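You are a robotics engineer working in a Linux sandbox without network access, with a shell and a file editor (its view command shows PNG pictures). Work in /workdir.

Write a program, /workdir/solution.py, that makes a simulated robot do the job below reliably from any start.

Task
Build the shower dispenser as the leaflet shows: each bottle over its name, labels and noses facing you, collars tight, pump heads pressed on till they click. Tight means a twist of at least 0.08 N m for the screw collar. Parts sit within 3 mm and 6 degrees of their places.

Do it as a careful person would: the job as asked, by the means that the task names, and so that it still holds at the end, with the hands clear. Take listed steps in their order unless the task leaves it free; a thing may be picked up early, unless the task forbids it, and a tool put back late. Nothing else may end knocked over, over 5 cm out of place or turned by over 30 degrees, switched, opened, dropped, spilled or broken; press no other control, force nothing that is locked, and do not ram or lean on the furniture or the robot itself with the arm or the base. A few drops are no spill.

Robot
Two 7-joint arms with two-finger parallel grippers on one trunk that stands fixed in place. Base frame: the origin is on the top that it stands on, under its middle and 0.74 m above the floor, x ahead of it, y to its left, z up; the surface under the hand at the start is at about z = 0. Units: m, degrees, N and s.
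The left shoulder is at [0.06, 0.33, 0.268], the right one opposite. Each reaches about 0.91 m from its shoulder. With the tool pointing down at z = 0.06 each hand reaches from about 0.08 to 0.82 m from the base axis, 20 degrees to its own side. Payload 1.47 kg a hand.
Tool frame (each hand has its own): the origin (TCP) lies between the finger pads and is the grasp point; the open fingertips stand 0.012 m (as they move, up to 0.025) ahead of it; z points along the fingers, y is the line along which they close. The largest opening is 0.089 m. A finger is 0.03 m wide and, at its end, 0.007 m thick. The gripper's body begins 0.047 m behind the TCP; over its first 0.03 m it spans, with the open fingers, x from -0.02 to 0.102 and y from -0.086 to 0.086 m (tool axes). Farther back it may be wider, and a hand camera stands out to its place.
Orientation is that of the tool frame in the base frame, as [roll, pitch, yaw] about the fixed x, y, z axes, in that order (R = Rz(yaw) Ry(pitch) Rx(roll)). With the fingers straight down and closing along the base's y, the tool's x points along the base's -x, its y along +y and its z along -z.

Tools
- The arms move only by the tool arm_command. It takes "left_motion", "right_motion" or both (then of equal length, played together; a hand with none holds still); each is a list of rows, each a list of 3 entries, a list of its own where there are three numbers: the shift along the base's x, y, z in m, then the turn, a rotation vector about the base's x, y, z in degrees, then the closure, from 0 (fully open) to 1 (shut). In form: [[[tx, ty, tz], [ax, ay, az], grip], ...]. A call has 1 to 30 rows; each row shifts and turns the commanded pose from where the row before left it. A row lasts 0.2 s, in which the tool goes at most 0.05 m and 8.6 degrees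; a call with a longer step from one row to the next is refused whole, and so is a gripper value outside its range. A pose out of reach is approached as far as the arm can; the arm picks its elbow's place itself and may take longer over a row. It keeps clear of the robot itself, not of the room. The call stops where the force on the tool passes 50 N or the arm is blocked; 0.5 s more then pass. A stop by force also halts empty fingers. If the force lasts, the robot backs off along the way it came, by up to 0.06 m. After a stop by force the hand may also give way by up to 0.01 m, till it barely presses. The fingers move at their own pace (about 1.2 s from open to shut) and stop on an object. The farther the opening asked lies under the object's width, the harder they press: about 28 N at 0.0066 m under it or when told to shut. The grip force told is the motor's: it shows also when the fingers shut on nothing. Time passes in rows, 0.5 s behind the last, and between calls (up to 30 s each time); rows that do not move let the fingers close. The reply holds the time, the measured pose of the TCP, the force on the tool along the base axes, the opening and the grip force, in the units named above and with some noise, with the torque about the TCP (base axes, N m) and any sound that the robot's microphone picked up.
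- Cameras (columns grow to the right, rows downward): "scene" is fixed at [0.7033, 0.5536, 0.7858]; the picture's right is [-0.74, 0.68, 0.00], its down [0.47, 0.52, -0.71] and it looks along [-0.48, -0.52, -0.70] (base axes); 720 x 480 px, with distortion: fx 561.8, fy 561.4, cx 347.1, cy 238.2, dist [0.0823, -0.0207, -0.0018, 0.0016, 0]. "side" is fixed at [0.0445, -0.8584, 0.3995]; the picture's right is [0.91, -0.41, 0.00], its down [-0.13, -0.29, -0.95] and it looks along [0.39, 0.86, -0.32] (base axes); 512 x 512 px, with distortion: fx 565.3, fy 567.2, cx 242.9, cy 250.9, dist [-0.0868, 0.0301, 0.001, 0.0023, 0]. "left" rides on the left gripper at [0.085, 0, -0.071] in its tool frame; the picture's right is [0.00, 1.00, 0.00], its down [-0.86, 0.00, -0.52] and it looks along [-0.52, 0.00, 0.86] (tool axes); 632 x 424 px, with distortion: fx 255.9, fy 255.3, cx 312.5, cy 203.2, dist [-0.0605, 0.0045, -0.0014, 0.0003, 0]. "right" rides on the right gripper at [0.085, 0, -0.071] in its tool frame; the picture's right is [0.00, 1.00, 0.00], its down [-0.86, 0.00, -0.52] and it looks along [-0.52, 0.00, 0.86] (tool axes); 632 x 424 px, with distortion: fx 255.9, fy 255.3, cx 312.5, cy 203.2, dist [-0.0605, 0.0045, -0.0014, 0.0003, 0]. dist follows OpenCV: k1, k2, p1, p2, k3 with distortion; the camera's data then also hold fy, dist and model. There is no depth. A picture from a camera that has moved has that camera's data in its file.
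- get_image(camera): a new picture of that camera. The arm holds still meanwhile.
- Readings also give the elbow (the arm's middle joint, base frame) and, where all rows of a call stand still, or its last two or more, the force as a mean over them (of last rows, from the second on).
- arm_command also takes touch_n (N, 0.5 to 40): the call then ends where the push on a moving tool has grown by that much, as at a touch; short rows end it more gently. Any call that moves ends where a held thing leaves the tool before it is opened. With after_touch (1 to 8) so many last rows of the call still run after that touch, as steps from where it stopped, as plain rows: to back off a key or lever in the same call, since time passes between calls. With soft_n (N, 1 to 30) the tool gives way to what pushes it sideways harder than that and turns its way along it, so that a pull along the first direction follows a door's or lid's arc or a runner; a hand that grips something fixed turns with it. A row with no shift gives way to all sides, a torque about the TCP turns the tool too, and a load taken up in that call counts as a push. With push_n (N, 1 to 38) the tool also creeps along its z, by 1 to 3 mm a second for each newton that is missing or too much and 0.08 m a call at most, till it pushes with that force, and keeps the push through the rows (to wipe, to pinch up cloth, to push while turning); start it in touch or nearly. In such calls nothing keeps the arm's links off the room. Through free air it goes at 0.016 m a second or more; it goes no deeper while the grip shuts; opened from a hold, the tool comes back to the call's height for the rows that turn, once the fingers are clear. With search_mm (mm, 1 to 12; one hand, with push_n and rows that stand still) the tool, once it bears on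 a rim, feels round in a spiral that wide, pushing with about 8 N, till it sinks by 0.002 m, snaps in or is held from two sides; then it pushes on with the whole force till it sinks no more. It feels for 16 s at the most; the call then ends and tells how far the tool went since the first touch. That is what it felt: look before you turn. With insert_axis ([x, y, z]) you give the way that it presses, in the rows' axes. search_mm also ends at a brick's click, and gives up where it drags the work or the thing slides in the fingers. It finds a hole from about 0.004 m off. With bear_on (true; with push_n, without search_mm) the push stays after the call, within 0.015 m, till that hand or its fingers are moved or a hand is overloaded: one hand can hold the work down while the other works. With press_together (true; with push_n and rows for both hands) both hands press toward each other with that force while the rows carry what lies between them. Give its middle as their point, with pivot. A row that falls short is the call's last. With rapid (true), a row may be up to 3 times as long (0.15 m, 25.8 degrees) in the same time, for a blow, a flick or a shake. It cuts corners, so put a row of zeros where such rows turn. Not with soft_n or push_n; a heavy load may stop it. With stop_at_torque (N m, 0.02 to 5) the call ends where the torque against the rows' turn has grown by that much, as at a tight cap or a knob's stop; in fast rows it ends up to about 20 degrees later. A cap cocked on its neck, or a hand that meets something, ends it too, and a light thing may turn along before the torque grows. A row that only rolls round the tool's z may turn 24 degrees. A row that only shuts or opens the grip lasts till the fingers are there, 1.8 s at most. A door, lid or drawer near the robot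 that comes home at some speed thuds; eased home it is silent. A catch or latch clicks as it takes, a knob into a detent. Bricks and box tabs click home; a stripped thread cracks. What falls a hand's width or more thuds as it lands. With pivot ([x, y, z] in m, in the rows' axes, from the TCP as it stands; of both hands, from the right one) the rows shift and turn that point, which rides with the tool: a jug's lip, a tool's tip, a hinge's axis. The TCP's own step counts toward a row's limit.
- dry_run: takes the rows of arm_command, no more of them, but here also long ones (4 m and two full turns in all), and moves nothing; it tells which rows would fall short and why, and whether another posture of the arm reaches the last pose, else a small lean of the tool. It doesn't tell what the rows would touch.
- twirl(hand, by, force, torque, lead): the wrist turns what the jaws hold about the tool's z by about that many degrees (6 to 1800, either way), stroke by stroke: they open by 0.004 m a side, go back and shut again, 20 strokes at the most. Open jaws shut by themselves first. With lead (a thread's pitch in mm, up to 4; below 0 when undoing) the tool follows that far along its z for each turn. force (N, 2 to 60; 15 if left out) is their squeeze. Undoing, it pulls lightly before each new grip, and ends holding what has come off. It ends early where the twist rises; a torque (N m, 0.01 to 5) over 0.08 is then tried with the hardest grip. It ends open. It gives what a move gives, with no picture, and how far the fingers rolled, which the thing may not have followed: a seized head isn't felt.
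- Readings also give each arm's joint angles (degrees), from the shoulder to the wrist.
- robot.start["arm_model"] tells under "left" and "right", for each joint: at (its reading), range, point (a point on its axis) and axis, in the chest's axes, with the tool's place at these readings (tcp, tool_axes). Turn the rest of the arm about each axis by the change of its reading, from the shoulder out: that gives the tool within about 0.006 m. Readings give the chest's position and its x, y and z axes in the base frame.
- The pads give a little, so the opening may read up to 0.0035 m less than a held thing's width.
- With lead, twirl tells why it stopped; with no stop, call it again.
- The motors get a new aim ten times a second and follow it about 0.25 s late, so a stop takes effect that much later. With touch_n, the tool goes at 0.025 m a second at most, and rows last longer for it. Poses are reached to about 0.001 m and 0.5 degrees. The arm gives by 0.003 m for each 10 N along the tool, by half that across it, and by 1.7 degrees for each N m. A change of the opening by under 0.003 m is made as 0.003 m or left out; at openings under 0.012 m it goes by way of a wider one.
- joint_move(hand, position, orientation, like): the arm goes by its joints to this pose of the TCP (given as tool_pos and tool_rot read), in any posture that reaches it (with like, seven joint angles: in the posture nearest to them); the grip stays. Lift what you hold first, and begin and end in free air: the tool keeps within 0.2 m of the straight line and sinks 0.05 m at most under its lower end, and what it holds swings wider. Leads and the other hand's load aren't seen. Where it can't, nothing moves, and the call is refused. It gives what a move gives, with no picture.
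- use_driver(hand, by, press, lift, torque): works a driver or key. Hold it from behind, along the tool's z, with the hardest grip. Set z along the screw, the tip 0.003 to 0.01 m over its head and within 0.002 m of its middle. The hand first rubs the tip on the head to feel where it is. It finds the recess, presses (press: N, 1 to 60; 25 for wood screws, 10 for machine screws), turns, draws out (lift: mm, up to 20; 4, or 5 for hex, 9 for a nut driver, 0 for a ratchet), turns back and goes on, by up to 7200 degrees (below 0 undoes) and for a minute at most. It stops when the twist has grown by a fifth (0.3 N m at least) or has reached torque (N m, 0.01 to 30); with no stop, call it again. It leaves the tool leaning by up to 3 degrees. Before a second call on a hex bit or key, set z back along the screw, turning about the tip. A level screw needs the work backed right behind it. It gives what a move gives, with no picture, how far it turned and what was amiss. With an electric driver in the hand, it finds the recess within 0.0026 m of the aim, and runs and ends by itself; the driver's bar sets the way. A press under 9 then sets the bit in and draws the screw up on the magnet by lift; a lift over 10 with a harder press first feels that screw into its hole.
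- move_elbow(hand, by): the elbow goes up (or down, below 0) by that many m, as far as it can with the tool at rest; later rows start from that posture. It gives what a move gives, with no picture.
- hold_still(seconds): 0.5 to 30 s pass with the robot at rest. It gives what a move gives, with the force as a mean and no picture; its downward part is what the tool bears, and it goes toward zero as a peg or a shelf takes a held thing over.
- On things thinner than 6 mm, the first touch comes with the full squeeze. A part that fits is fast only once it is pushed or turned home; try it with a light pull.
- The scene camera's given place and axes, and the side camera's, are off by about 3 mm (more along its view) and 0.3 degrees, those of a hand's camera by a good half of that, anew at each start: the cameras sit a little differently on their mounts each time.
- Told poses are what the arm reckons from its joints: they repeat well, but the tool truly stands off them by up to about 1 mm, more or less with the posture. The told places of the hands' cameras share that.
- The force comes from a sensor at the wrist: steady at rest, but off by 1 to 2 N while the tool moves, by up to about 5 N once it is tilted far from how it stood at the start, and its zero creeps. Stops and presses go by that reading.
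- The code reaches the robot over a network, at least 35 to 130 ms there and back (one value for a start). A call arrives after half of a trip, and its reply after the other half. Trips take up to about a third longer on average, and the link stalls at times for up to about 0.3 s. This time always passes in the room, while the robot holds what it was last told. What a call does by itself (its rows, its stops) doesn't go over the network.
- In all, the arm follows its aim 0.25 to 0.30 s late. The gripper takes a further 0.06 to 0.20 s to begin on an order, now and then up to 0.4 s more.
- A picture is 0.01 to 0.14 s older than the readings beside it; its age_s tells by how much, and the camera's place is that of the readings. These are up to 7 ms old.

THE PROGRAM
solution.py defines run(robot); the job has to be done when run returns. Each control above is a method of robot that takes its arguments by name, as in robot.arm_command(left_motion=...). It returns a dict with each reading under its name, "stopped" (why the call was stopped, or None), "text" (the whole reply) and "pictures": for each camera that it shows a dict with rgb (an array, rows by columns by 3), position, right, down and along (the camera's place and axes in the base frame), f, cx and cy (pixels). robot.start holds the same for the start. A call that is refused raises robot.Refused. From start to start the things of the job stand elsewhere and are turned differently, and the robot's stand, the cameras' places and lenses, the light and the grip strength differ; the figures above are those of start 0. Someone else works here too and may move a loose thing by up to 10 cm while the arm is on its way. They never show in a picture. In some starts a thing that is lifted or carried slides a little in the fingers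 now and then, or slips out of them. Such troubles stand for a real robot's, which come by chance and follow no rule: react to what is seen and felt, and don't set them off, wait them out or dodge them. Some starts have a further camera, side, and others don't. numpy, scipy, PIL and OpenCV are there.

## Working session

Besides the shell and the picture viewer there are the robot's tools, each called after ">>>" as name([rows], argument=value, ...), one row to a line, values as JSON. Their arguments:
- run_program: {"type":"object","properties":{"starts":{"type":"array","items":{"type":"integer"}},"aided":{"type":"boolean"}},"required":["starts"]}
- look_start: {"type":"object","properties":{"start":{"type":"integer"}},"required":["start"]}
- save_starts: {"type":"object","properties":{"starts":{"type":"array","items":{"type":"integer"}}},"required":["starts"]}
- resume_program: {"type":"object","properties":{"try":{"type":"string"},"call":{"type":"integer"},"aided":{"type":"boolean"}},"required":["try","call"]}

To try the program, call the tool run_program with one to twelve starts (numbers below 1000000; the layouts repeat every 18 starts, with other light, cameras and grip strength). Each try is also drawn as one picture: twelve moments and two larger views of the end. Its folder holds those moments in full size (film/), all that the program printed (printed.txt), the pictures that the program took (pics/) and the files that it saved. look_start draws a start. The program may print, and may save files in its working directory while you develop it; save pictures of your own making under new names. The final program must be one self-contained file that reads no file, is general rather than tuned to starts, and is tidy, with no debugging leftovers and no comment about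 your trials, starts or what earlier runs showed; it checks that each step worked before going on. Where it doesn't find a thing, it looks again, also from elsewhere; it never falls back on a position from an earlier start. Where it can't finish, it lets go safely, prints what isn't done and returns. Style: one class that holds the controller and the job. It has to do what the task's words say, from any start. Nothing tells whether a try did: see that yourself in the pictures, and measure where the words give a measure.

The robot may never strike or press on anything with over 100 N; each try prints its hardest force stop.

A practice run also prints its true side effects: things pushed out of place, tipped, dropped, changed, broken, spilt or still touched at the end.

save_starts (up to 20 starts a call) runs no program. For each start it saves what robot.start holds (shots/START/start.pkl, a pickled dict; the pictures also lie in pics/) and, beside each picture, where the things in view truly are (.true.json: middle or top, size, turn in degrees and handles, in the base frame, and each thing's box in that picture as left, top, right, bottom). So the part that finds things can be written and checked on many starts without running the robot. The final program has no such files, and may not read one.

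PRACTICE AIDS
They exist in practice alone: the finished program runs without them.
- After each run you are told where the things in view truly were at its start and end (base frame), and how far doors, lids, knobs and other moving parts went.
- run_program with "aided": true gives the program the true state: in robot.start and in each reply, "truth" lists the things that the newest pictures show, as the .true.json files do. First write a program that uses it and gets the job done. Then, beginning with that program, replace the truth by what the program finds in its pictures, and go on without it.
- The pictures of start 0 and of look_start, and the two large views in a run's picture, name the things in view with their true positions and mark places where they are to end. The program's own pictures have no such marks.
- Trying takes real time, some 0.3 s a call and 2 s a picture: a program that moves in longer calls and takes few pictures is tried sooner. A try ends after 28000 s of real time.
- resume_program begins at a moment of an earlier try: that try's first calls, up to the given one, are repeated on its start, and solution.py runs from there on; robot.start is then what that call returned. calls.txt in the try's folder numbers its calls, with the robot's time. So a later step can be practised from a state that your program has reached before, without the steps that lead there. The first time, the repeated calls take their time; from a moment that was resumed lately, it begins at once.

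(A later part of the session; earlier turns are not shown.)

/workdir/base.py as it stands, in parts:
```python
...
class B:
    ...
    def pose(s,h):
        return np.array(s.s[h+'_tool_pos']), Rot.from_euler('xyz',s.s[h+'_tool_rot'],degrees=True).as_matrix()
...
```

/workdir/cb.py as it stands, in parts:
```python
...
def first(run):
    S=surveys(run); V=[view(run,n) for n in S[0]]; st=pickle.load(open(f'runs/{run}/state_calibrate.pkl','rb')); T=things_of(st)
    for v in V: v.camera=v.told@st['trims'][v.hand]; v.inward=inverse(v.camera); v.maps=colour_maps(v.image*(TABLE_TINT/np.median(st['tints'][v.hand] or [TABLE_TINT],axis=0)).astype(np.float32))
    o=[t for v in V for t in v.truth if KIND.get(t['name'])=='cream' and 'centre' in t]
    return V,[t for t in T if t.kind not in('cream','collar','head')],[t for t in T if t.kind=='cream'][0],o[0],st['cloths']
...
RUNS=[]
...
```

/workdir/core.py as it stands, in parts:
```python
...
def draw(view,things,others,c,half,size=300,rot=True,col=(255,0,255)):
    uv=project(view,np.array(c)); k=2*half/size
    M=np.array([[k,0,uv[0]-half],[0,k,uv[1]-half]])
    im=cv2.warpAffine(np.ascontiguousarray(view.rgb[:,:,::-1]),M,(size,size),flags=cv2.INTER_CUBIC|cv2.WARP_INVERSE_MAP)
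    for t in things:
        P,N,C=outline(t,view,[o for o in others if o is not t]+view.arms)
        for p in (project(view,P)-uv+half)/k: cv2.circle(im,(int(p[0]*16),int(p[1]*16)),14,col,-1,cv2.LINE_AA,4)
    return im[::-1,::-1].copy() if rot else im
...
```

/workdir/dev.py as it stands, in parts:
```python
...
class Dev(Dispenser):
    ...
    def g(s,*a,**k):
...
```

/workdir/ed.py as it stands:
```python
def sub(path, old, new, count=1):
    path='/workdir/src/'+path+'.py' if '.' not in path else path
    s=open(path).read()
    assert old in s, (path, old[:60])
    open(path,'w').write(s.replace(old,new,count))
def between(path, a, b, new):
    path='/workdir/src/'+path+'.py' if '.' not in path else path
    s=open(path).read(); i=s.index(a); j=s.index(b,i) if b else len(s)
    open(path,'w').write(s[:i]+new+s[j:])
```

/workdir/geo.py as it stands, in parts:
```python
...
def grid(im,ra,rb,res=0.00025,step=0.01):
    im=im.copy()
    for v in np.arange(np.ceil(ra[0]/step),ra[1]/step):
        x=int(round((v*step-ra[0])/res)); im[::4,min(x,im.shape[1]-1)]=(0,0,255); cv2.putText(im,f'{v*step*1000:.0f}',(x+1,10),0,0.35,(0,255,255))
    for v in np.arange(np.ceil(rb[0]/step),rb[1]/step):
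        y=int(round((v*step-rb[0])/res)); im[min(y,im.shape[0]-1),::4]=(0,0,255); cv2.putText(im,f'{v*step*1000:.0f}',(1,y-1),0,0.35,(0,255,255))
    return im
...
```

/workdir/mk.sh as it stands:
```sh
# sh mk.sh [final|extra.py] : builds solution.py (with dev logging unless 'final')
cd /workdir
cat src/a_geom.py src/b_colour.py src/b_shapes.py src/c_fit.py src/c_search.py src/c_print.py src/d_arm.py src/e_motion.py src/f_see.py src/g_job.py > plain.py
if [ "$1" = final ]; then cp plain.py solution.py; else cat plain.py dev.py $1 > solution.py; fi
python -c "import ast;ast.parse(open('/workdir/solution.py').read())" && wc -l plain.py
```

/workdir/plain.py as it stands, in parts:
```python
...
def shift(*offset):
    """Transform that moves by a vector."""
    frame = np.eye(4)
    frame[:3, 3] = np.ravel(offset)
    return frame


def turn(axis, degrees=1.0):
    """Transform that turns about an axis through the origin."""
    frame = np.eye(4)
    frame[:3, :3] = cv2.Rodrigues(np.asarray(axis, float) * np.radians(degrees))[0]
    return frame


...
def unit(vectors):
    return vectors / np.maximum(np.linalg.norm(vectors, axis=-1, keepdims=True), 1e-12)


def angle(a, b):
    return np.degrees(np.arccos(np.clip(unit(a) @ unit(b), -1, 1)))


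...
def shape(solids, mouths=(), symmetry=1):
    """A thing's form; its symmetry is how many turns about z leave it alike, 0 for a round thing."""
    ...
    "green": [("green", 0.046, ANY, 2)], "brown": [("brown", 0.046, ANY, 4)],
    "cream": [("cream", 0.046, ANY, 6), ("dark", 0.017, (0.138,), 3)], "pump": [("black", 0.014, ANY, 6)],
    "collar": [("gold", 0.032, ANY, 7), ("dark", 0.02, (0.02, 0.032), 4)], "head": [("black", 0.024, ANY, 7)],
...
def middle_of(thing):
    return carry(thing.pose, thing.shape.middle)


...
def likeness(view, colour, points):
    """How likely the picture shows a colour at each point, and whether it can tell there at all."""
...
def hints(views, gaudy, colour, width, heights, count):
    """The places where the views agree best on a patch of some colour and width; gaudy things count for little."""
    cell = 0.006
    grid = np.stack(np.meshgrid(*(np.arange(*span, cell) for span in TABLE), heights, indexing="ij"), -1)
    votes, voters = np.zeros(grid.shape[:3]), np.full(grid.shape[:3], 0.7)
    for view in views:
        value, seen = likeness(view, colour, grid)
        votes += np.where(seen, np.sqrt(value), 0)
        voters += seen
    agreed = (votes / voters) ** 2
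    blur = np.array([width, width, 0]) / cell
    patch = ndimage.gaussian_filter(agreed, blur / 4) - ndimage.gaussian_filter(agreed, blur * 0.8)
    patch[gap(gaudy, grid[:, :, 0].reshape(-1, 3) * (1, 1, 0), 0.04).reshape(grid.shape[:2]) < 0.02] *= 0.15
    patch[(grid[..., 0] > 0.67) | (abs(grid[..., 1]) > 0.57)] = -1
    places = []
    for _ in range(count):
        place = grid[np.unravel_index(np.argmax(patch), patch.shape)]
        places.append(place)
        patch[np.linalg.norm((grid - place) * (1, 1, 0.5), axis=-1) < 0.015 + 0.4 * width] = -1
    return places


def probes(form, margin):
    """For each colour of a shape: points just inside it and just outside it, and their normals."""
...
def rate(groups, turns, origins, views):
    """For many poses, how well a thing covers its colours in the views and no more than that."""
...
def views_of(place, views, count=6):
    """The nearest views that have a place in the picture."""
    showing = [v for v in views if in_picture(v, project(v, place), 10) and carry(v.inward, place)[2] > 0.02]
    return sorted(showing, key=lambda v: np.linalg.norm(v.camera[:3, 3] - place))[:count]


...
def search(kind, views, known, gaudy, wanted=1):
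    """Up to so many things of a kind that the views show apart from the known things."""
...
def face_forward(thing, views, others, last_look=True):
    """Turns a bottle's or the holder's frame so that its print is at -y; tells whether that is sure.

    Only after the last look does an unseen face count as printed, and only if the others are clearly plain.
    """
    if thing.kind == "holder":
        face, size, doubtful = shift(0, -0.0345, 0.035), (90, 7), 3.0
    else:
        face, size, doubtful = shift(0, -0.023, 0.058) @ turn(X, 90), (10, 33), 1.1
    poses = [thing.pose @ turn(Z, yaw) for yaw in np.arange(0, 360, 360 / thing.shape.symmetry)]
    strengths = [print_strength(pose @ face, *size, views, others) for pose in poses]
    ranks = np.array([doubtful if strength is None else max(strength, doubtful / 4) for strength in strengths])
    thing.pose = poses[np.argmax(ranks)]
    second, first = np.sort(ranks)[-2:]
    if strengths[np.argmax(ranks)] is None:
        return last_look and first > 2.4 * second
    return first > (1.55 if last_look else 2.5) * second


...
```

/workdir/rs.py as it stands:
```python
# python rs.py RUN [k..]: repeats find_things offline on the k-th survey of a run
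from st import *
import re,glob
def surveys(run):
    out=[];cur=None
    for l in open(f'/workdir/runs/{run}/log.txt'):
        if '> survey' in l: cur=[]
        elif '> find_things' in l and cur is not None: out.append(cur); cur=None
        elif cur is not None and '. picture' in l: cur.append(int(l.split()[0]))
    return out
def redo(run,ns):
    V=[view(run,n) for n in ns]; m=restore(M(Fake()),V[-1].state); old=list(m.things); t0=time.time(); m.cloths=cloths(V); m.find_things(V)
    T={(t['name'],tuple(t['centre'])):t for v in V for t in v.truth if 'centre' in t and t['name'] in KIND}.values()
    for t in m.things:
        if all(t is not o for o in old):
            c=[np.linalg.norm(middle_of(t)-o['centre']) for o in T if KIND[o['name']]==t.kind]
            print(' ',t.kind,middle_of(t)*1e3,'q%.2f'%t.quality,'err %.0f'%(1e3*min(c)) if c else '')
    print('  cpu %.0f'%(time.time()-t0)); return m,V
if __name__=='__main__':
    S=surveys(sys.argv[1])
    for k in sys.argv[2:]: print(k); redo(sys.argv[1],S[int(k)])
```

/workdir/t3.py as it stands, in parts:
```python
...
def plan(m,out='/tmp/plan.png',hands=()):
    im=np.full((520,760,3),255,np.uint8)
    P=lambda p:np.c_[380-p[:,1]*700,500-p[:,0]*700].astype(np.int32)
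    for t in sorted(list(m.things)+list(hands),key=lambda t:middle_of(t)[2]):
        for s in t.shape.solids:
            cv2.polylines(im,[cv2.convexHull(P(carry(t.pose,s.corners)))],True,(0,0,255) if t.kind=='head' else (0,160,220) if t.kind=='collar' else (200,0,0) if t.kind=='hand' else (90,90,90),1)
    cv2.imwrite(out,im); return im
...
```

```bash
cd /workdir && sed -n 331,620p src/g_job.py
```

```text
        for hand, yaw in itertools.product(self.hands_for(middle_of(self.holder)), (90, 270)):
            frame, count = shift(0, 0, 0.033) @ down(yaw), 0
            joints = posture(self.arms[hand], self.holder.pose @ frame)
            for pose in [self.holder.pose] + path if joints is not None else ():
                joints = posture(self.arms[hand], pose @ frame, joints)
                if joints is None or self.forearm_room(hand, joints, others) < 0.005 or clearance(
                        [new_hand(moved(pose @ frame, rise * Z), 0.089) for rise in (0, 0.04)], others) < 0.008:
                    break
                count += 1
            if count > 1 and (best is None or count - 1 > best[2]):
                best = hand, frame, count - 1
        if best is None:
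            raise RuntimeError("there is no way to grip the holder")
        return best

    def slide_holder(self, path):
        """Slides the holder, which is too heavy to lift, along a path as far as one grip goes."""
        holder, lag = self.holder, spread(8, 3, 0.05, 0.02, 0.02, 6)
        hand, frame, count = self.holder_grip(path)
        self.park(partner(hand))
        self.travel(hand, moved(holder.pose @ frame, 0.14 * Z))
        self.jaws(hand, 0.089)
        self.check(holder, [self.picture(hand)], spread(2, 2, 0.05, 0.02, 0.02, 1), least=0.3)
        try:
            self.grip_holder(hand, holder.pose @ frame)
            for goals in (path[:count], path[count - 1:count], path[count - 1:count]):
                self.drag_holder(hand, goals)
                if count < len(path) or not self.measure(holder, [self.picture(hand)], lag, (30, 22, *WIDE), 0.25):
                    break
                if np.linalg.norm(change(holder.pose, goals[-1])[1]) < 0.7:
                    break
        finally:
            self.jaws(hand, 0.089)
            self.glide(hand, moved(self.tool(hand), 0.13 * Z), 0.01)
        self.view_holder(hand)

    def grip_holder(self, hand, goal):
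        """Grips the holder and takes a part of its weight, so that it slides easily."""
        self.glide(hand, moved(goal, 0.13 * Z))
        if self.lower(hand, goal):
            raise RuntimeError("the fingers don't enter the holder's pockets")
        rest = self.push(hand)
        self.jaws(hand, 0)
        if abs(self.opening(hand) - 0.083) > 0.004:
            raise RuntimeError("the fingers didn't get hold of the holder")
        for _ in range(6):
            if self.push(hand) > rest - 6:
                self.follow(hand, [(0.0015 * Z, np.zeros(3))])

    def drag_holder(self, hand, goals):
        """Takes the gripped holder through some poses."""
        grip, steps = inverse(self.holder.pose) @ self.tool(hand), []
        for start, end in itertools.pairwise([self.holder.pose] + goals):
            offset, spin = change(start, end)
            steps += [(offset * (1, 1, 0) / 3, spin * Z / 3)] * 3
        try:
            self.follow(hand, steps)
        finally:
            self.holder.pose = upright(self.tool(hand) @ inverse(grip))
            self.holder.pose[2, 3] = 0

    def make_room(self, place):
        """Moves those small parts away that the holder would shut in, once it stands filled at a place."""
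        filled = [new_thing("holder", place), new_thing("bar", place @ shift(0, 0, SEATS["bar"]))]
        filled += [new_thing(kind, place @ shift(x, 0, SEATS[kind]))
                   for x, bottle in zip(POCKETS * MM, BOTTLES) for kind in (bottle, "collar", "head")]
        for part in [thing for thing in self.things if thing.kind in ("collar", "head") and thing.failures < 3]:
            others = self.without(part, self.holder) + filled
            if not self.shut_in(part, GRIPS[part.kind] + pinches(part), others, 0.1):
                continue
            self.study(part)
            while part.failures < 3 and self.shut_in(part, GRIPS[part.kind] + pinches(part), others, 1.2):
                way = self.way_to_grip(part)
                if way:
                    self.take(part, way)
                    self.set_down(way.hand)
                    break
                part.failures += 1

    def insert(self, hand):
        """Lowers the held part into its place, aiming by the hand's camera and then by feel."""
        load = self.loads[hand]
        part, entries, slot = load.thing, ENTRIES[load.thing.kind], self.slot_for(load.thing.kind)
        spin, support = self.seating(hand, part, load.offset), self.support(part.kind, slot)
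        near = spread(1, 1, 0.1, 0.05, 0.05, 0.3)
        prior = near * (1, 0.2, 1, 1, 1, 1) if support is self.holder else near

        def aim(height):
            return moved(self.seat(part.kind, slot) @ spin, height * Z) @ inverse(load.offset)

        self.park(partner(hand))
        if part.kind == "bar":
            self.travel(hand, moved(aim(entries[0] + 0.015), 0.05 * X * np.sign(0.33 - self.holder.pose[0, 3])))
            view = self.picture(hand)
            if in_sight(support, view, self.without(support)) > 0.25:
                self.check(support, [view], near)
        self.travel(hand, aim(entries[0] + 0.015))
        for _ in range(3):
            for entry in entries:
                for _ in range(3):
                    views = [self.picture(hand)]
                    self.check_load(hand, views)
                    if not self.measure(support, views, prior) and part.kind != "bar":
                        self.check(self.holder, views, near / 2, least=0.12)
                    if alike(self.tool(hand), aim(entry), 0.002, 2):
                        break
                    self.glide(hand, moved(aim(entry), max(self.tool(hand)[2, 3] - aim(entry)[2, 3], 0) * Z), 0.005)
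                    self.lower(hand, aim(entry))
                self.glide(hand, aim(entry))
                if entry != entries[-1] and self.lower(hand, aim(entries[-1]), 3):
                    break
            else:
                if (self.push_on if part.kind == "head" else self.feel_in)(hand, aim(0)):
                    sunk = part.pose[2, 3] - SEATS["head"] if part.kind == "head" else 0
                    self.let_go(hand)
                    part.slot, part.pose = slot, moved(self.seat(part.kind, slot) @ spin, sunk * Z)
                    return
            self.glide(hand, moved(self.tool(hand), (SEATS[part.kind] + entries[0] - part.pose[2, 3]) * Z), 0.005)
        load.final = False
        raise RuntimeError(f"a {part.kind} doesn't go into its place")

    def feel_in(self, hand, goal):
        """Lowers the held part to its seat, feeling round for the way in if it catches; tells whether it got there.

        A collar only has to hang on the pump's stem, since the turning fingers centre it.
        """
        short = 0.016 if self.loads[hand].thing.kind == "collar" else 0.0025
        self.lower(hand, moved(goal, -0.004 * Z))
        if self.tool(hand)[2, 3] > goal[2, 3] + short:
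            self.stay(hand, 5, push_n=9, search_mm=4, insert_axis=[0, 0, -1])
        return self.tool(hand)[2, 3] < goal[2, 3] + short

    def push_on(self, hand, goal):
        """Pushes the held head onto its stem, where that takes it deepest; tells whether it sticks."""
        head, depths = self.loads[hand].thing, []
        for offset in 0.0016 * np.array([0 * X, X, Y, -X, -Y]):
            self.glide(hand, moved(goal, offset + 0.006 * Z), 0.004)
            head.clicked = self.bear_down(hand, moved(goal, offset - 0.003 * Z), 5)
            depths.append((goal[2, 3] - self.tool(hand)[2, 3], offset))
            if depths[-1][0] > -0.0014:
                break
            self.glide(hand, moved(self.tool(hand), 0.004 * Z))
        else:
            offset = max(depths, key=lambda depth: depth[0])[1]
            self.glide(hand, moved(goal, offset + 0.005 * Z), 0.004)
        head.clicked = head.clicked or self.bear_down(hand, moved(goal, offset - 0.0075 * Z), 33)
        self.check_load(hand, [self.picture(hand)])
        return head.clicked or head.pose[2, 3] < SEATS["head"] - 0.002

    def over(self, part, height, opening):
        """Takes the nearer hand, fingers down, over a seated part; returns the hand."""
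        hands = sorted(HANDS, key=lambda hand: np.linalg.norm(change(self.tool(hand), part.pose)[0]))
        for hand, yaw in itertools.product(hands, (0, 20, -20, 45, -45, 70, -70, 135, -135)):
            goal = shift(part.pose[:3, 3] + height * Z) @ down(yaw)
            if all(self.stance(hand, moved(goal, rise * Z), opening, self.things) > least
                   for rise, least in ((0, 0.004), (0.08, 0.02))):
                self.park(partner(hand))
                self.travel(hand, goal)
                self.jaws(hand, opening)
                return hand
        raise RuntimeError(f"no hand gets over a {part.kind}")

    def tighten(self, collar):
        """Screws a collar down till the twist rises with the collar at the end of its thread."""
        hand, twisted = self.over(collar, 0.07, 0.048), False
        for _ in range(6):
            seat, views = self.seat("collar", collar.slot), [self.picture(hand)]
            self.check(collar, views, spread(1, 1, 2, 0.5, 0.5, 1), (9, 6, 4, 3, 2, 2), 0.13,
                       guesses=[moved(seat, rise * MM * Z) for rise in (-9, -4.5, 0, 10)])
            self.measure(self.seated("pump", collar.slot), views, spread(0.7, 0.7, 0.1, 0.05, 0.05, 0.3))
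            if twisted and collar.pose[2, 3] < COLLAR_TIGHT + 0.0025:
                return
            twisted = self.twirl(hand, collar, -240 if twisted else 1300)
        raise RuntimeError("a collar didn't come tight")

    def twirl(self, hand, collar, by):
        """Turns a collar about its pump; tells whether that ended because the twist rose."""
        seat, goal = self.seat("collar", collar.slot), self.tool(hand)
        goal[:3, 3] = *seat[:2, 3], min(collar.pose[2, 3], seat[2, 3]) + 0.006 + fingertip(0.032)
        by = min(by, 360 * (goal[2, 3] - fingertip(0.032) - COLLAR_TIGHT - 0.002) / PITCH)
        try:
            self.glide(hand, moved(goal, 0.04 * Z))
            if self.lower(hand, goal):
                raise RuntimeError("the fingers don't get round a collar")
            lead = float(np.sign(by) * PITCH / MM)
            self.call("twirl", hand, dict(hand=hand, by=float(by), force=15, torque=0.15, lead=lead))
            return by > 0 and "twist" in (self.now["stopped"] or "")
        finally:
            self.jaws(hand, 0.048)
            self.glide(hand, moved(self.tool(hand), (seat[2, 3] + 0.07 - self.tool(hand)[2, 3]) * Z), 0.008)

    def measure_head(self, head, hand):
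        """Measures a head on its stem; returns how far its nose is turned from the holder's front."""
        self.check(head, [self.picture(hand)], spread(0.7, 0.7, 1.5, 0.5, 0.5, 8), (10, 7, 5, 3, 2, 2),
                   guesses=[head.pose @ turn(Z, yaw) for yaw in range(12, 360, 12)])
        return wrap(heading(head.pose[:3, 0]) - heading(self.holder.pose[:3, 0]))

    def aim_nose(self, head):
        """Turns a head on its stem till its nose faces the robot; returns the hand that is over it."""
        for _ in range(3):
            hand = self.over(head, 0.075, 0.04)
            error = self.measure_head(head, hand)
            if abs(error) < 2.5:
                return hand
            poses = [head.pose @ shift(0, 0, 0.01 + fingertip(0.024)) @ down(yaw) for yaw in (90, 270)]
            goal = max(poses, key=lambda pose: (self.stance(hand, pose, 0.04, [self.mast]) > 0.004,
                                                pose[:3, 0] @ self.tool(hand)[:3, 0]))
            try:
                self.glide(hand, moved(goal, 0.035 * Z))
                if not self.lower(hand, goal):
                    self.jaws(hand, 0.022)
                    self.glide(hand, moved(self.tool(hand), spin=-error * Z))
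                    head.pose = moved(head.pose, spin=-error * Z)
            finally:
                self.jaws(hand, 0.04)
                self.glide(hand, moved(self.tool(hand), 0.045 * Z), 0.008)
        raise RuntimeError("a nose doesn't face the robot")

    def press(self, head):
        """Presses a head on with the shut fingertips till it clicks."""
        hand = self.aim_nose(head)
        if head.clicked:
            return
        self.jaws(hand, 0)
        goal, height = self.tool(hand), 0.022 + fingertip(0)
        goal[:3, 3] = head.pose[:3, 3] + height * Z
        try:
            self.glide(hand, moved(goal, 0.015 * Z), 0.008)
            self.glide(hand, moved(goal, 0.005 * Z), 0.004)
            head.clicked = self.bear_down(hand, moved(goal, -0.014 * Z), 42)
            head.pose[2, 3] = self.tool(hand)[2, 3] - height
        finally:
            self.glide(hand, moved(self.tool(hand), 0.04 * Z), 0.008)
        self.aim_nose(head)
        if not head.clicked and head.pose[2, 3] > HEAD_HOME + 0.0015:
            raise RuntimeError("a head didn't click")

    def do_step(self, kinds):
        """Fits one more part of some kinds."""
        part = next((thing for thing in self.things if thing.slot is not None and not thing.done), None)
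        if part is None:
            hand = self.fetch(kinds)
            part = self.loads[hand].thing
            self.insert(hand)
            if part.kind not in ("collar", "head"):
                self.check(part, [self.picture(hand)], spread(0.5, 0.5, 0.1, 0.05, 0.05, 0.3), least=0.12)
        if part.kind == "collar":
            self.tighten(part)
        if part.kind == "head":
            self.press(part)
        part.done = True

    def steps_left(self):
        return STEPS[sum(thing.done for thing in self.things):]

    def run(self):
        failures = 0
        while self.steps_left() and failures < 12:
            try:
                if failures or not self.surveys:
                    self.survey()
                if all(thing.slot is None for thing in self.things):
                    self.place_holder()
                self.do_step(self.steps_left()[0])
                failures, self.barred = 0, []
            except (RuntimeError, self.robot.Refused) as trouble:
                print(f"Trouble: {trouble}.")
                failures += 1
        self.withdraw()
        left = ["bottle" if kinds is BOTTLES else kinds[0] for kinds in self.steps_left()]
        print(f"Not fitted: {', '.join(left)}." if left else "The dispenser is built.")

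    def withdraw(self):
        """Puts down what the hands still hold and takes them clear."""
        for hand, move in itertools.product(HANDS, (self.set_down, self.lay_down, self.rise, self.park)):
            try:
                if hand in self.loads or move in (self.rise, self.park):
                    move(hand)
            except (RuntimeError, self.robot.Refused) as trouble:
                print(f"Trouble: {trouble}.")


def run(robot):
    Dispenser(robot).run()
```

```bash
cd /workdir && cat > ta.py <<'E'
from ed import *
sub('c_search','''    """The places where the views agree best on a patch of some colour and width; gaudy things count for little."""
    cell = 0.006
''','''    """The places where the views agree best on a patch of some colour and width; gaudy things count for little.

    Dark patches are mostly openings, which show best from above.
    """
    cell, power = 0.006, 2 * (colour == "dark")
''')
sub('c_search','''np.full(grid.shape[:3], 0.7)
    for view in views:
        value, seen = likeness(view, colour, grid)
        votes += np.where(seen, np.sqrt(value), 0)
        voters += seen
''','''np.full(grid.shape[:3], 0.7 * 0.75 ** power)
    for view in views:
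        value, seen = likeness(view, colour, grid)
        say = seen * unit(view.camera[:3, 3] - grid)[..., 2] ** power
        votes += say * np.sqrt(value)
        voters += say
''')
sub('b_shapes','("dark", 0.017, (0.138,), 3)','("dark", 0.017, (0.138,), 10)')
E
python ta.py; sh mk.sh; grep -rn "LEAST_QUALITY =" -A3 src/; time python nf.py 027_start178 0 cream; time python rs.py 027_start178 0
```

```text
2113 plain.py
src/e_motion.py:12:LEAST_QUALITY = {**dict.fromkeys(COUNTS, 0.21), **dict.fromkeys(("green", "brown", "collar", "head"), 0.27),
src/e_motion.py-13-                 "cream": 0.15}
src/e_motion.py-14-# The height at which a part first comes to rest, and the heights over that from which it is aimed.
src/e_motion.py-15-SEATS = {**dict.fromkeys(BOTTLES, 0.014), "bar": 0.121, "pump": 0.149, "collar": 0.1405, "head": 0.18}
0
  leaflet [511.5  52.2 132.5] q0.42 err 3
  holder [229.2  96.2  67.5] q0.35 err 1
  pump board [ 271.1 -179.5   65. ] q0.52 err 1
  bottle board [259.5 395.3   8. ] q0.39 err 2
  pump [ 339.9 -124.5   87.6] q0.49 err 1
  pump [ 340.  -233.3   87.8] q0.41 err 2
  pump [ 340.2 -178.1   87.9] q0.40 err 2
  bar [212.7 395.7  19.4] q0.32 err 1
  green [377.5 476.4  64.3] q0.51 err 4
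  brown [274.9 358.4  73.8] q0.61 err 2
  cream [386.7 365.4  67.2] q0.33 err 1
  collar [ 223.8 -125.5   19. ] q0.43 err 1
  collar [ 173.7 -247.7   17.3] q0.42 err 2
  collar [ 270.7 -179.3   19.3] q0.41 err 1
  head [ 203.8 -180.2   17.6] q0.41 err 2
  head [ 244.5 -297.4   10.1] q0.41 err 2
  head [296.8 -54.   13.1] q0.40 err 33
  cpu 97
real	1m39.451s
user	1m43.477s
sys	0m0.162s

real	1m38.680s
user	1m42.535s
sys	0m0.136s
```

```bash
cd /workdir && cat > ta.py <<'E'
from ed import *
sub('c_print','''        face, size, doubtful = shift(0, -0.0345, 0.035), (90, 7), 3.0
    else:
        face, size, doubtful = shift(0, -0.023, 0.058) @ turn(X, 90), (10, 33), 1.1
''','''        face, size = shift(0, -0.0345, 0.035), (90, 7)
    else:
        face, size = shift(0, -0.023, 0.058) @ turn(X, 90), (10, 33)
    doubtful = {"holder": 3.0, "green": 1.6, "cream": 1.1, "brown": 2.5}[thing.kind]
''')
E
python ta.py; sh mk.sh; cat lb.py; cat > tb.py <<'E'
from cb import *
for run in RUNS[int(sys.argv[1])::2]:
    V,K,C,o,G=first(run)
    t0=time.time()
    F=search('cream',V,K,G,2)
    F.sort(key=lambda t:-t.quality)
    print(run[9:],o['tilt'],' '.join('q%.2f e%.0f'%(t.quality,1e3*np.linalg.norm(middle_of(t)-o['centre'])) for t in F),'%.0fs'%(time.time()-t0),flush=True)
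E
(OMP_NUM_THREADS=1 python tb.py 0 > /tmp/tb0.txt 2>&1 &) ; (OMP_NUM_THREADS=1 python tb.py 1 > /tmp/tb1.txt 2>&1 &) ; sleep 560; cat /tmp/tb0.txt /tmp/tb1.txt
```

```text
2114 plain.py
# collects rectified bottle faces from all logged read_label events -> /tmp/faces.pkl
from core import *
import glob,re
out=[]
for f in sorted(glob.glob('runs/019*/log.txt')+glob.glob('runs/02*/log.txt')):
    run=f.split('/')[1]; start=None; ns=sorted(int(x.split('/')[-1][:-4]) for x in glob.glob(f'runs/{run}/views/*.pkl'))
    for l in open(f):
        if '> study' in l: start=int(l.split()[0])
        m=re.search(r'< read_label cpu\d+ (\w+) .* dy(-?[\d.]+) truetilt (\d+) (\w+)',l)
        if not m: continue
        end=int(l.split()[0]); nxt=[n for n in ns if n>end]
        if not nxt: continue
        T=things_of(pickle.load(open(f'runs/{run}/views/{nxt[0]}.pkl','rb'))['state']); p=[t for t in T if t.kind==m[1]]
        if not p: continue
        p=p[0]; K=[t for t in T if t is not p]; P=p.pose@turn(Z,-90*round(float(m[2])/90))
        for i,n in enumerate([n for n in ns if start<n<=end]):
            d=pickle.load(open(f'runs/{run}/views/{n}.pkl','rb')); v=Record(**d); v.image=cv2.GaussianBlur(cv2.imdecode(v.jpg,1).astype(np.float32),(0,0),.6)
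            v.arms=[new_hand(q,o) if k=='hand' else new_thing(k,q) for k,q,o in v.arms]
            for y in SQUARE:
                face=P@turn(Z,y)@shift(0,-.023,.058)@turn(X,90); s=print_strength(face,10,33,[v],K)
                if s is None: continue
                g=np.stack(np.meshgrid(np.arange(-22,23),np.arange(-50,46),0),-1)[:,:,0]; px=project(v,carry(face,g*MM))
                out.append(dict(run=run,end=end,n=n,i=i,kind=m[1],side=y,s=float(s),im=sample(v.image,px),detail=np.linalg.norm(px[51,22]-px[50,22]),sure=m[4],wrong=abs(float(m[2]))>45))
pickle.dump(out,open('/tmp/faces.pkl','wb'))
for k in BOTTLES:
    for lab in (1,0):
        s=np.array([o['s'] for o in out if o['kind']==k and (o['side']==0)==lab]); print(k,lab,len(s),np.percentile(s,(0,2,10,50,90,98,100))*10)
print(sorted({(o['run'],o['kind'],o['sure']) for o in out if o['wrong']}))
181 0 q0.32 e2 q0.15 e613 24s
179 0 q0.52 e1 q0.10 e235 26s
177 0 q0.35 e1 q0.16 e324 25s
175 0 q0.33 e2 q0.20 e189 25s
173 14 q0.35 e1 q0.15 e550 25s
171 0 q0.33 e1 q0.10 e440 25s
169 0 q0.33 e1 q0.27 e294 24s
167 0 q0.34 e2 q0.12 e33 23s
165 0 q0.31 e2 q0.24 e623 24s
163 0 q0.37 e2 q0.15 e614 24s
161 0 q0.44 e2 q0.09 e246 25s
159 0 q0.34 e1 q0.13 e572 24s
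158 0 q0.35 e0 q0.28 e1058 23s
156 0 q0.41 e2 q0.11 e434 25s
154 0 q0.40 e2 q0.10 e387 24s
152 0 q0.43 e3 q0.17 e855 23s
150 0 q0.31 e1 q0.14 e433 27s
141 0 q0.26 e1 q0.18 e571 26s
147 0 q0.34 e1 q0.18 e274 25s
145 0 q0.37 e1 q0.20 e617 25s
142 0 q0.28 e1 q0.15 e171 25s
180 0 q0.28 e2 q0.11 e961 23s
178 0 q0.33 e1 q0.19 e497 25s
176 0 q0.23 e3 q0.11 e1044 24s
174 0 q0.48 e2 q0.10 e613 24s
172 0 q0.39 e1 q0.10 e477 25s
170 0 q0.61 e2 q0.10 e416 24s
168 0 q0.31 e1 q0.22 e987 24s
166 90 q0.45 e2 q0.34 e548 24s
164 0 q0.32 e2 q0.28 e474 24s
162 0 q0.41 e2 q0.28 e162 23s
160 0 q0.34 e1 q0.19 e497 24s
149 0 q0.35 e1 q0.18 e664 24s
157 0 q0.36 e1 q0.30 e165 25s
155 14 q0.28 e2 q0.21 e541 25s
153 0 q0.54 e1 q0.13 e815 26s
151 0 q0.36 e1 q0.23 e371 25s
144 0 q0.32 e1 q0.07 e221 26s
148 90 q0.47 e0 q0.12 e191 25s
146 0 q0.50 e2 q0.15 e437 25s
143 0 q0.42 e2 q0.19 e196 25s
137 14 q0.32 e1 q0.19 e405 26s
```

```bash
cd /workdir && sleep 240; tail -n +22 /tmp/tb0.txt; tail -n +22 /tmp/tb1.txt; cat src/c_fit.py; grep -n "def draw" -A14 core.py
```

```text
133 0 q0.29 e1 q0.14 e624 25s
129 0 q0.37 e1 q0.18 e616 25s
139 0 q0.37 e1 q0.24 e190 23s
136 0 q0.39 e1 q0.26 e613 24s
134 0 q0.46 e2 q0.11 e322 24s
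128 0 q0.48 e1 q0.15 e445 25s
127 0 q0.32 e1 q0.18 e626 25s
125 0 q0.37 e1 q0.18 e451 24s
121 0 q0.35 e2 q0.09 e243 25s
113 0 q0.33 e1 q0.20 e762 23s
132 0 q0.28 e1 q0.20 e565 25s
140 0 q0.32 e1 q0.22 e1064 23s
138 0 q0.41 e2 q0.13 e697 24s
135 0 q0.54 e2 q0.07 e106 26s
131 0 q0.36 e2 q0.07 e90 22s
130 90 q0.42 e1 q0.11 e319 26s
126 0 q0.30 e2 q0.26 e150 25s
124 0 q0.42 e1 q0.25 e485 24s
120 0 q0.43 e1 q0.11 e614 24s
107 0 q0.43 e2 q0.11 e780 24s
def find_edges(view, points, normals, colours, reach):
    """How many pixels outward the picture's edge lies from each outline point, and how sure that is."""
    steps = np.arange(-reach - 2, reach + 2.1, 0.5)
    line = project(view, points)[:, None] + steps[:, None] * normals[:, None]
    profile = sample(view.image, line)
    slope = np.linalg.norm(profile[:, 2:] - profile[:, :-2], axis=2)[:, 2:-2]
    own = np.ones(line.shape[:2])
    for colour in set(colours) & set(view.maps):
        own[colours == colour] = sample(view.maps[colour], line[colours == colour]) / 255
    inside, outside = own[:, :-8], own[:, 8:]
    known = np.isin(colours, list(view.maps))[:, None]
    match = np.where(known, 0.12 + inside * (1 - 0.8 * outside), 0.6)
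    before, here, after = slope[:, :-2], slope[:, 1:-1], slope[:, 2:]
    merit = np.tanh(here / 2.5 / np.sqrt(profile.mean(2)[:, 4:-4] + 20)) * match * (here >= before) * (here >= after)
    best = np.argmax(merit * np.exp(-0.5 * (steps[4:-4] / reach) ** 2), axis=1)
    before, here, after, merit = (a[np.arange(len(best)), best] for a in (before, here, after, merit))
    peak = 0.25 * (after - before) / np.maximum(2 * here - before - after, 1e-6)
    return steps[4:-4][best] + np.clip(peak, -0.25, 0.25), merit


def leverage(view, points, normals, frame):
    """Pixels that outline points move outward for each shift along and turn about a frame's axes."""
    local = carry(view.inward, points)
    pull = normals * view.focal / local[:, 2:]
    pull = np.c_[pull, -(pull * local[:, :2]).sum(1) / local[:, 2]] @ view.inward[:3, :3]
    return np.c_[pull @ frame[:3, :3], np.cross(points - frame[:3, 3], pull) @ frame[:3, :3]]


def twist(values):
    return shift(values[:3]) @ turn(np.degrees(values[3:]))


def spread(*values):
    """Prior deviations of a pose from three millimetres and three degrees."""
    return np.r_[np.array(values[:3]) * MM, np.radians(values[3:])]


FREE = spread(15, 15, 15, 20, 20, 20)
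LEVEL = spread(30, 30, 0.05, 0.02, 0.02, 20)
MOUNT = spread(2, 2, 2, 0.25, 0.25, 0.25)
WIDE = (16, 12, 9, 6, 4, 3, 2)


def fit(things, views, others, priors, reaches=(6, 4, 3, 2, 2), axes=None, trims=None):
    """Moves things till their outlines lie on the pictures' edges; with trims, the cameras too.

    A prior holds along the given axes, else along the base axes through the thing's middle. The reaches tell
    within how many pixels each round looks for edges. A thing's edges may all lie a little farther out or in
    than its outline, which says nothing about its distance. Returns how well each thing fits.
    """
    frames = [shift(middle_of(t)) if axes is None else axes for t in things]
    origins = [t.pose for t in things]
    weights = np.concatenate(list(priors) + [MOUNT] * 2) ** -2.0
    state = np.zeros(len(weights))
    mounts = dict(trims or {})
    for reach in reaches:
        rows, misses, merits, owners = [], [], [], []
        for (index, thing), view in itertools.product(enumerate(things), views):
            points, normals, colours = outline(thing, view, [o for o in others + view.arms if o is not thing])
            if len(points) < 5:
                continue
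            miss, merit = find_edges(view, points, normals, colours, reach)
            row = np.zeros((len(points), len(state)))
            row[:, 6 * index:6 * index + 6] = leverage(view, points, normals, frames[index])
            if trims:
                column = 6 * (len(things) + HANDS.index(view.hand))
                row[:, column:column + 6] = -leverage(view, points, normals, view.camera)
            rows.append(row), misses.append(miss), merits.append(merit), owners.append(np.full(len(miss), index))
        if not rows:
            return [0.0] * len(things)
        rows, misses, merits, owners = (np.concatenate(a) for a in (rows, misses, merits, owners))
        rows = np.c_[rows, owners[:, None] == np.arange(len(things))]
        step, stiffness = np.zeros(rows.shape[1]), np.diag(np.r_[weights, np.full(len(things), 2.0)])
        for scale in reach * np.array([0.8, 0.5, 0.3, 0.3]):
            trust = merits / (1 + ((misses - rows @ step) / scale) ** 2) ** 2
            step = np.linalg.solve(rows.T * trust @ rows + stiffness,
                                   rows.T @ (trust * misses) - stiffness[:, :len(state)] @ state)
        state += step[:len(state)]
        for index, thing in enumerate(things):
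            thing.pose = frames[index] @ twist(state[6 * index:6 * index + 6]) @ inverse(frames[index]) @ origins[index]
        if trims:
            for hand, values in zip(HANDS, state[-12:].reshape(2, 6)):
                trims[hand] = mounts[hand] @ twist(values)
            for view in views:
                view.camera = view.told @ trims[view.hand]
                view.inward = inverse(view.camera)
    agreement = merits * np.exp(-0.5 * ((misses - rows @ step) / (0.4 * reaches[-1])) ** 2)
    return [agreement[owners == index].sum() / ((owners == index).sum() + 10) for index in range(len(things))]


17:def draw(view,things,others,c,half,size=300,rot=True,col=(255,0,255)):
18-    uv=project(view,np.array(c)); k=2*half/size
19-    M=np.array([[k,0,uv[0]-half],[0,k,uv[1]-half]])
20-    im=cv2.warpAffine(np.ascontiguousarray(view.rgb[:,:,::-1]),M,(size,size),flags=cv2.INTER_CUBIC|cv2.WARP_INVERSE_MAP)
21-    for t in things:
22-        P,N,C=outline(t,view,[o for o in others if o is not t]+view.arms)
23-        for p in (project(view,P)-uv+half)/k: cv2.circle(im,(int(p[0]*16),int(p[1]*16)),14,col,-1,cv2.LINE_AA,4)
24-    return im[::-1,::-1].copy() if rot else im
25-def fitted(n):
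26-    D=pickle.load(open(f'/workdir/runs/009_start{n}/data.pkl','rb')); T=truthings(D['truth']); F=pickle.load(open(f'/workdir/v/fit{n}.pkl','rb'))
27-    for t,p,q in zip(T,F['poses'],F['q']): t.pose=p; t.q=q
28-    return T,F
29-def labelled(n):
30-    import ds
31-    D=ds.data(n); V=[mkview(v) for v in D['views']]; T,F=fitted(n)
```

```bash
cd /workdir && cat > tb.py <<'E'
from cb import *
L=['169','158','166','164','162','157','136','126','176','141','180','142','132','155']
ims=[]
for run in [r for r in RUNS if r[9:] in L][int(sys.argv[1])::2]:
    V,K,C,o,G=first(run)
    F=search('cream',V,K,G,2); F.sort(key=lambda t:-t.quality); s=run[9:]
    for t in F:
        near=views_of(middle_of(t),V,8); g=probes(t.shape,.003+.06*t.shape.radius)
        r=rate(g,t.pose[None,:3,:3],t.pose[None,:3,3],near)[0]
        d=rate({'dark':g['dark']},t.pose[None,:3,:3],t.pose[None,:3,3],near)[0]
        s+=' | q%.2f e%.0f rate %.2f dark %.2f at %s tilt %.0f'%(t.quality,1e3*np.linalg.norm(middle_of(t)-o['centre']),r,d,np.round(middle_of(t)*1e3),angle(t.pose[:3,2],Z))
    print(s,flush=True)
    ims.append(draw(views_of(middle_of(F[1]),V)[0],[F[1]],K,middle_of(F[1]),70,160))
cv2.imwrite('/tmp/f%s.png'%sys.argv[1],np.hstack(ims))
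E
(OMP_NUM_THREADS=1 python tb.py 0 > /tmp/tb0.txt 2>&1 &) ; OMP_NUM_THREADS=1 python tb.py 1 > /tmp/tb1.txt 2>&1; sleep 15; cat /tmp/tb0.txt /tmp/tb1.txt; python -c "
import cv2,numpy as np
cv2.imwrite('/tmp/plan.png',np.vstack([cv2.imread('/tmp/f%d.png'%i) for i in (0,1)]))"
```

```text
180 | q0.28 e2 rate 0.23 dark 0.82 at [486. 262.  67.] tilt 0 | q0.11 e961 rate 0.08 dark 0.00 at [   5. -569.   25.] tilt 90
169 | q0.33 e1 rate 0.22 dark 0.66 at [300. 425.  75.] tilt 1 | q0.27 e294 rate -0.01 dark 0.00 at [487. 198.  82.] tilt 147
164 | q0.32 e2 rate 0.19 dark 0.67 at [279. 205.  74.] tilt 0 | q0.28 e474 rate -0.00 dark 0.00 at [ 488. -220.   80.] tilt 88
158 | q0.35 e0 rate 0.27 dark 0.45 at [490. 426.  68.] tilt 0 | q0.24 e1032 rate 0.27 dark 0.00 at [ 640. -595.   67.] tilt 162
155 | q0.28 e2 rate 0.19 dark 0.53 at [359. 421.  72.] tilt 14 | q0.21 e541 rate 0.01 dark 0.00 at [ 488. -104.   64.] tilt 2
142 | q0.28 e1 rate 0.21 dark 0.51 at [387. 365.  67.] tilt 1 | q0.15 e171 rate -0.02 dark 0.00 at [498. 236.  79.] tilt 8
136 | q0.39 e1 rate 0.30 dark 0.60 at [360. 268.  75.] tilt 1 | q0.26 e613 rate 0.02 dark 0.00 at [ 530. -322.   69.] tilt 38
106 0 q0.32 e1 q0.22 e497 34s
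176 | q0.23 e3 rate 0.16 dark 0.50 at [489. 424.  66.] tilt 0 | q0.14 e693 rate 0.14 dark 0.00 at [ 657. -246.   44.] tilt 72
166 | q0.45 e2 rate 0.32 dark 0.13 at [456. 287.  22.] tilt 90 | q0.34 e548 rate 0.02 dark 0.00 at [ 540. -251.   83.] tilt 90
162 | q0.41 e2 rate 0.28 dark 0.79 at [486. 262.  67.] tilt 0 | q0.28 e162 rate 0.00 dark 0.00 at [626. 178.  62.] tilt 50
157 | q0.36 e1 rate 0.22 dark 0.87 at [482. 353.  67.] tilt 0 | q0.30 e165 rate -0.01 dark 0.00 at [580. 219.  61.] tilt 147
141 | q0.25 e1 rate 0.28 dark 0.70 at [385. 402.  67.] tilt 0 | q0.18 e571 rate 0.01 dark -0.00 at [ 478. -161.   67.] tilt 3
132 | q0.41 e551 rate 0.05 dark 0.00 at [ 576. -216.   83.] tilt 90 | q0.28 e1 rate 0.20 dark 0.77 at [482. 326.  67.] tilt 0
126 | q0.30 e2 rate 0.24 dark 0.86 at [487. 264.  68.] tilt 1 | q0.26 e150 rate -0.00 dark 0.00 at [610. 176.  84.] tilt 45
105 0 q0.34 e1 q0.26 e260 32s
```

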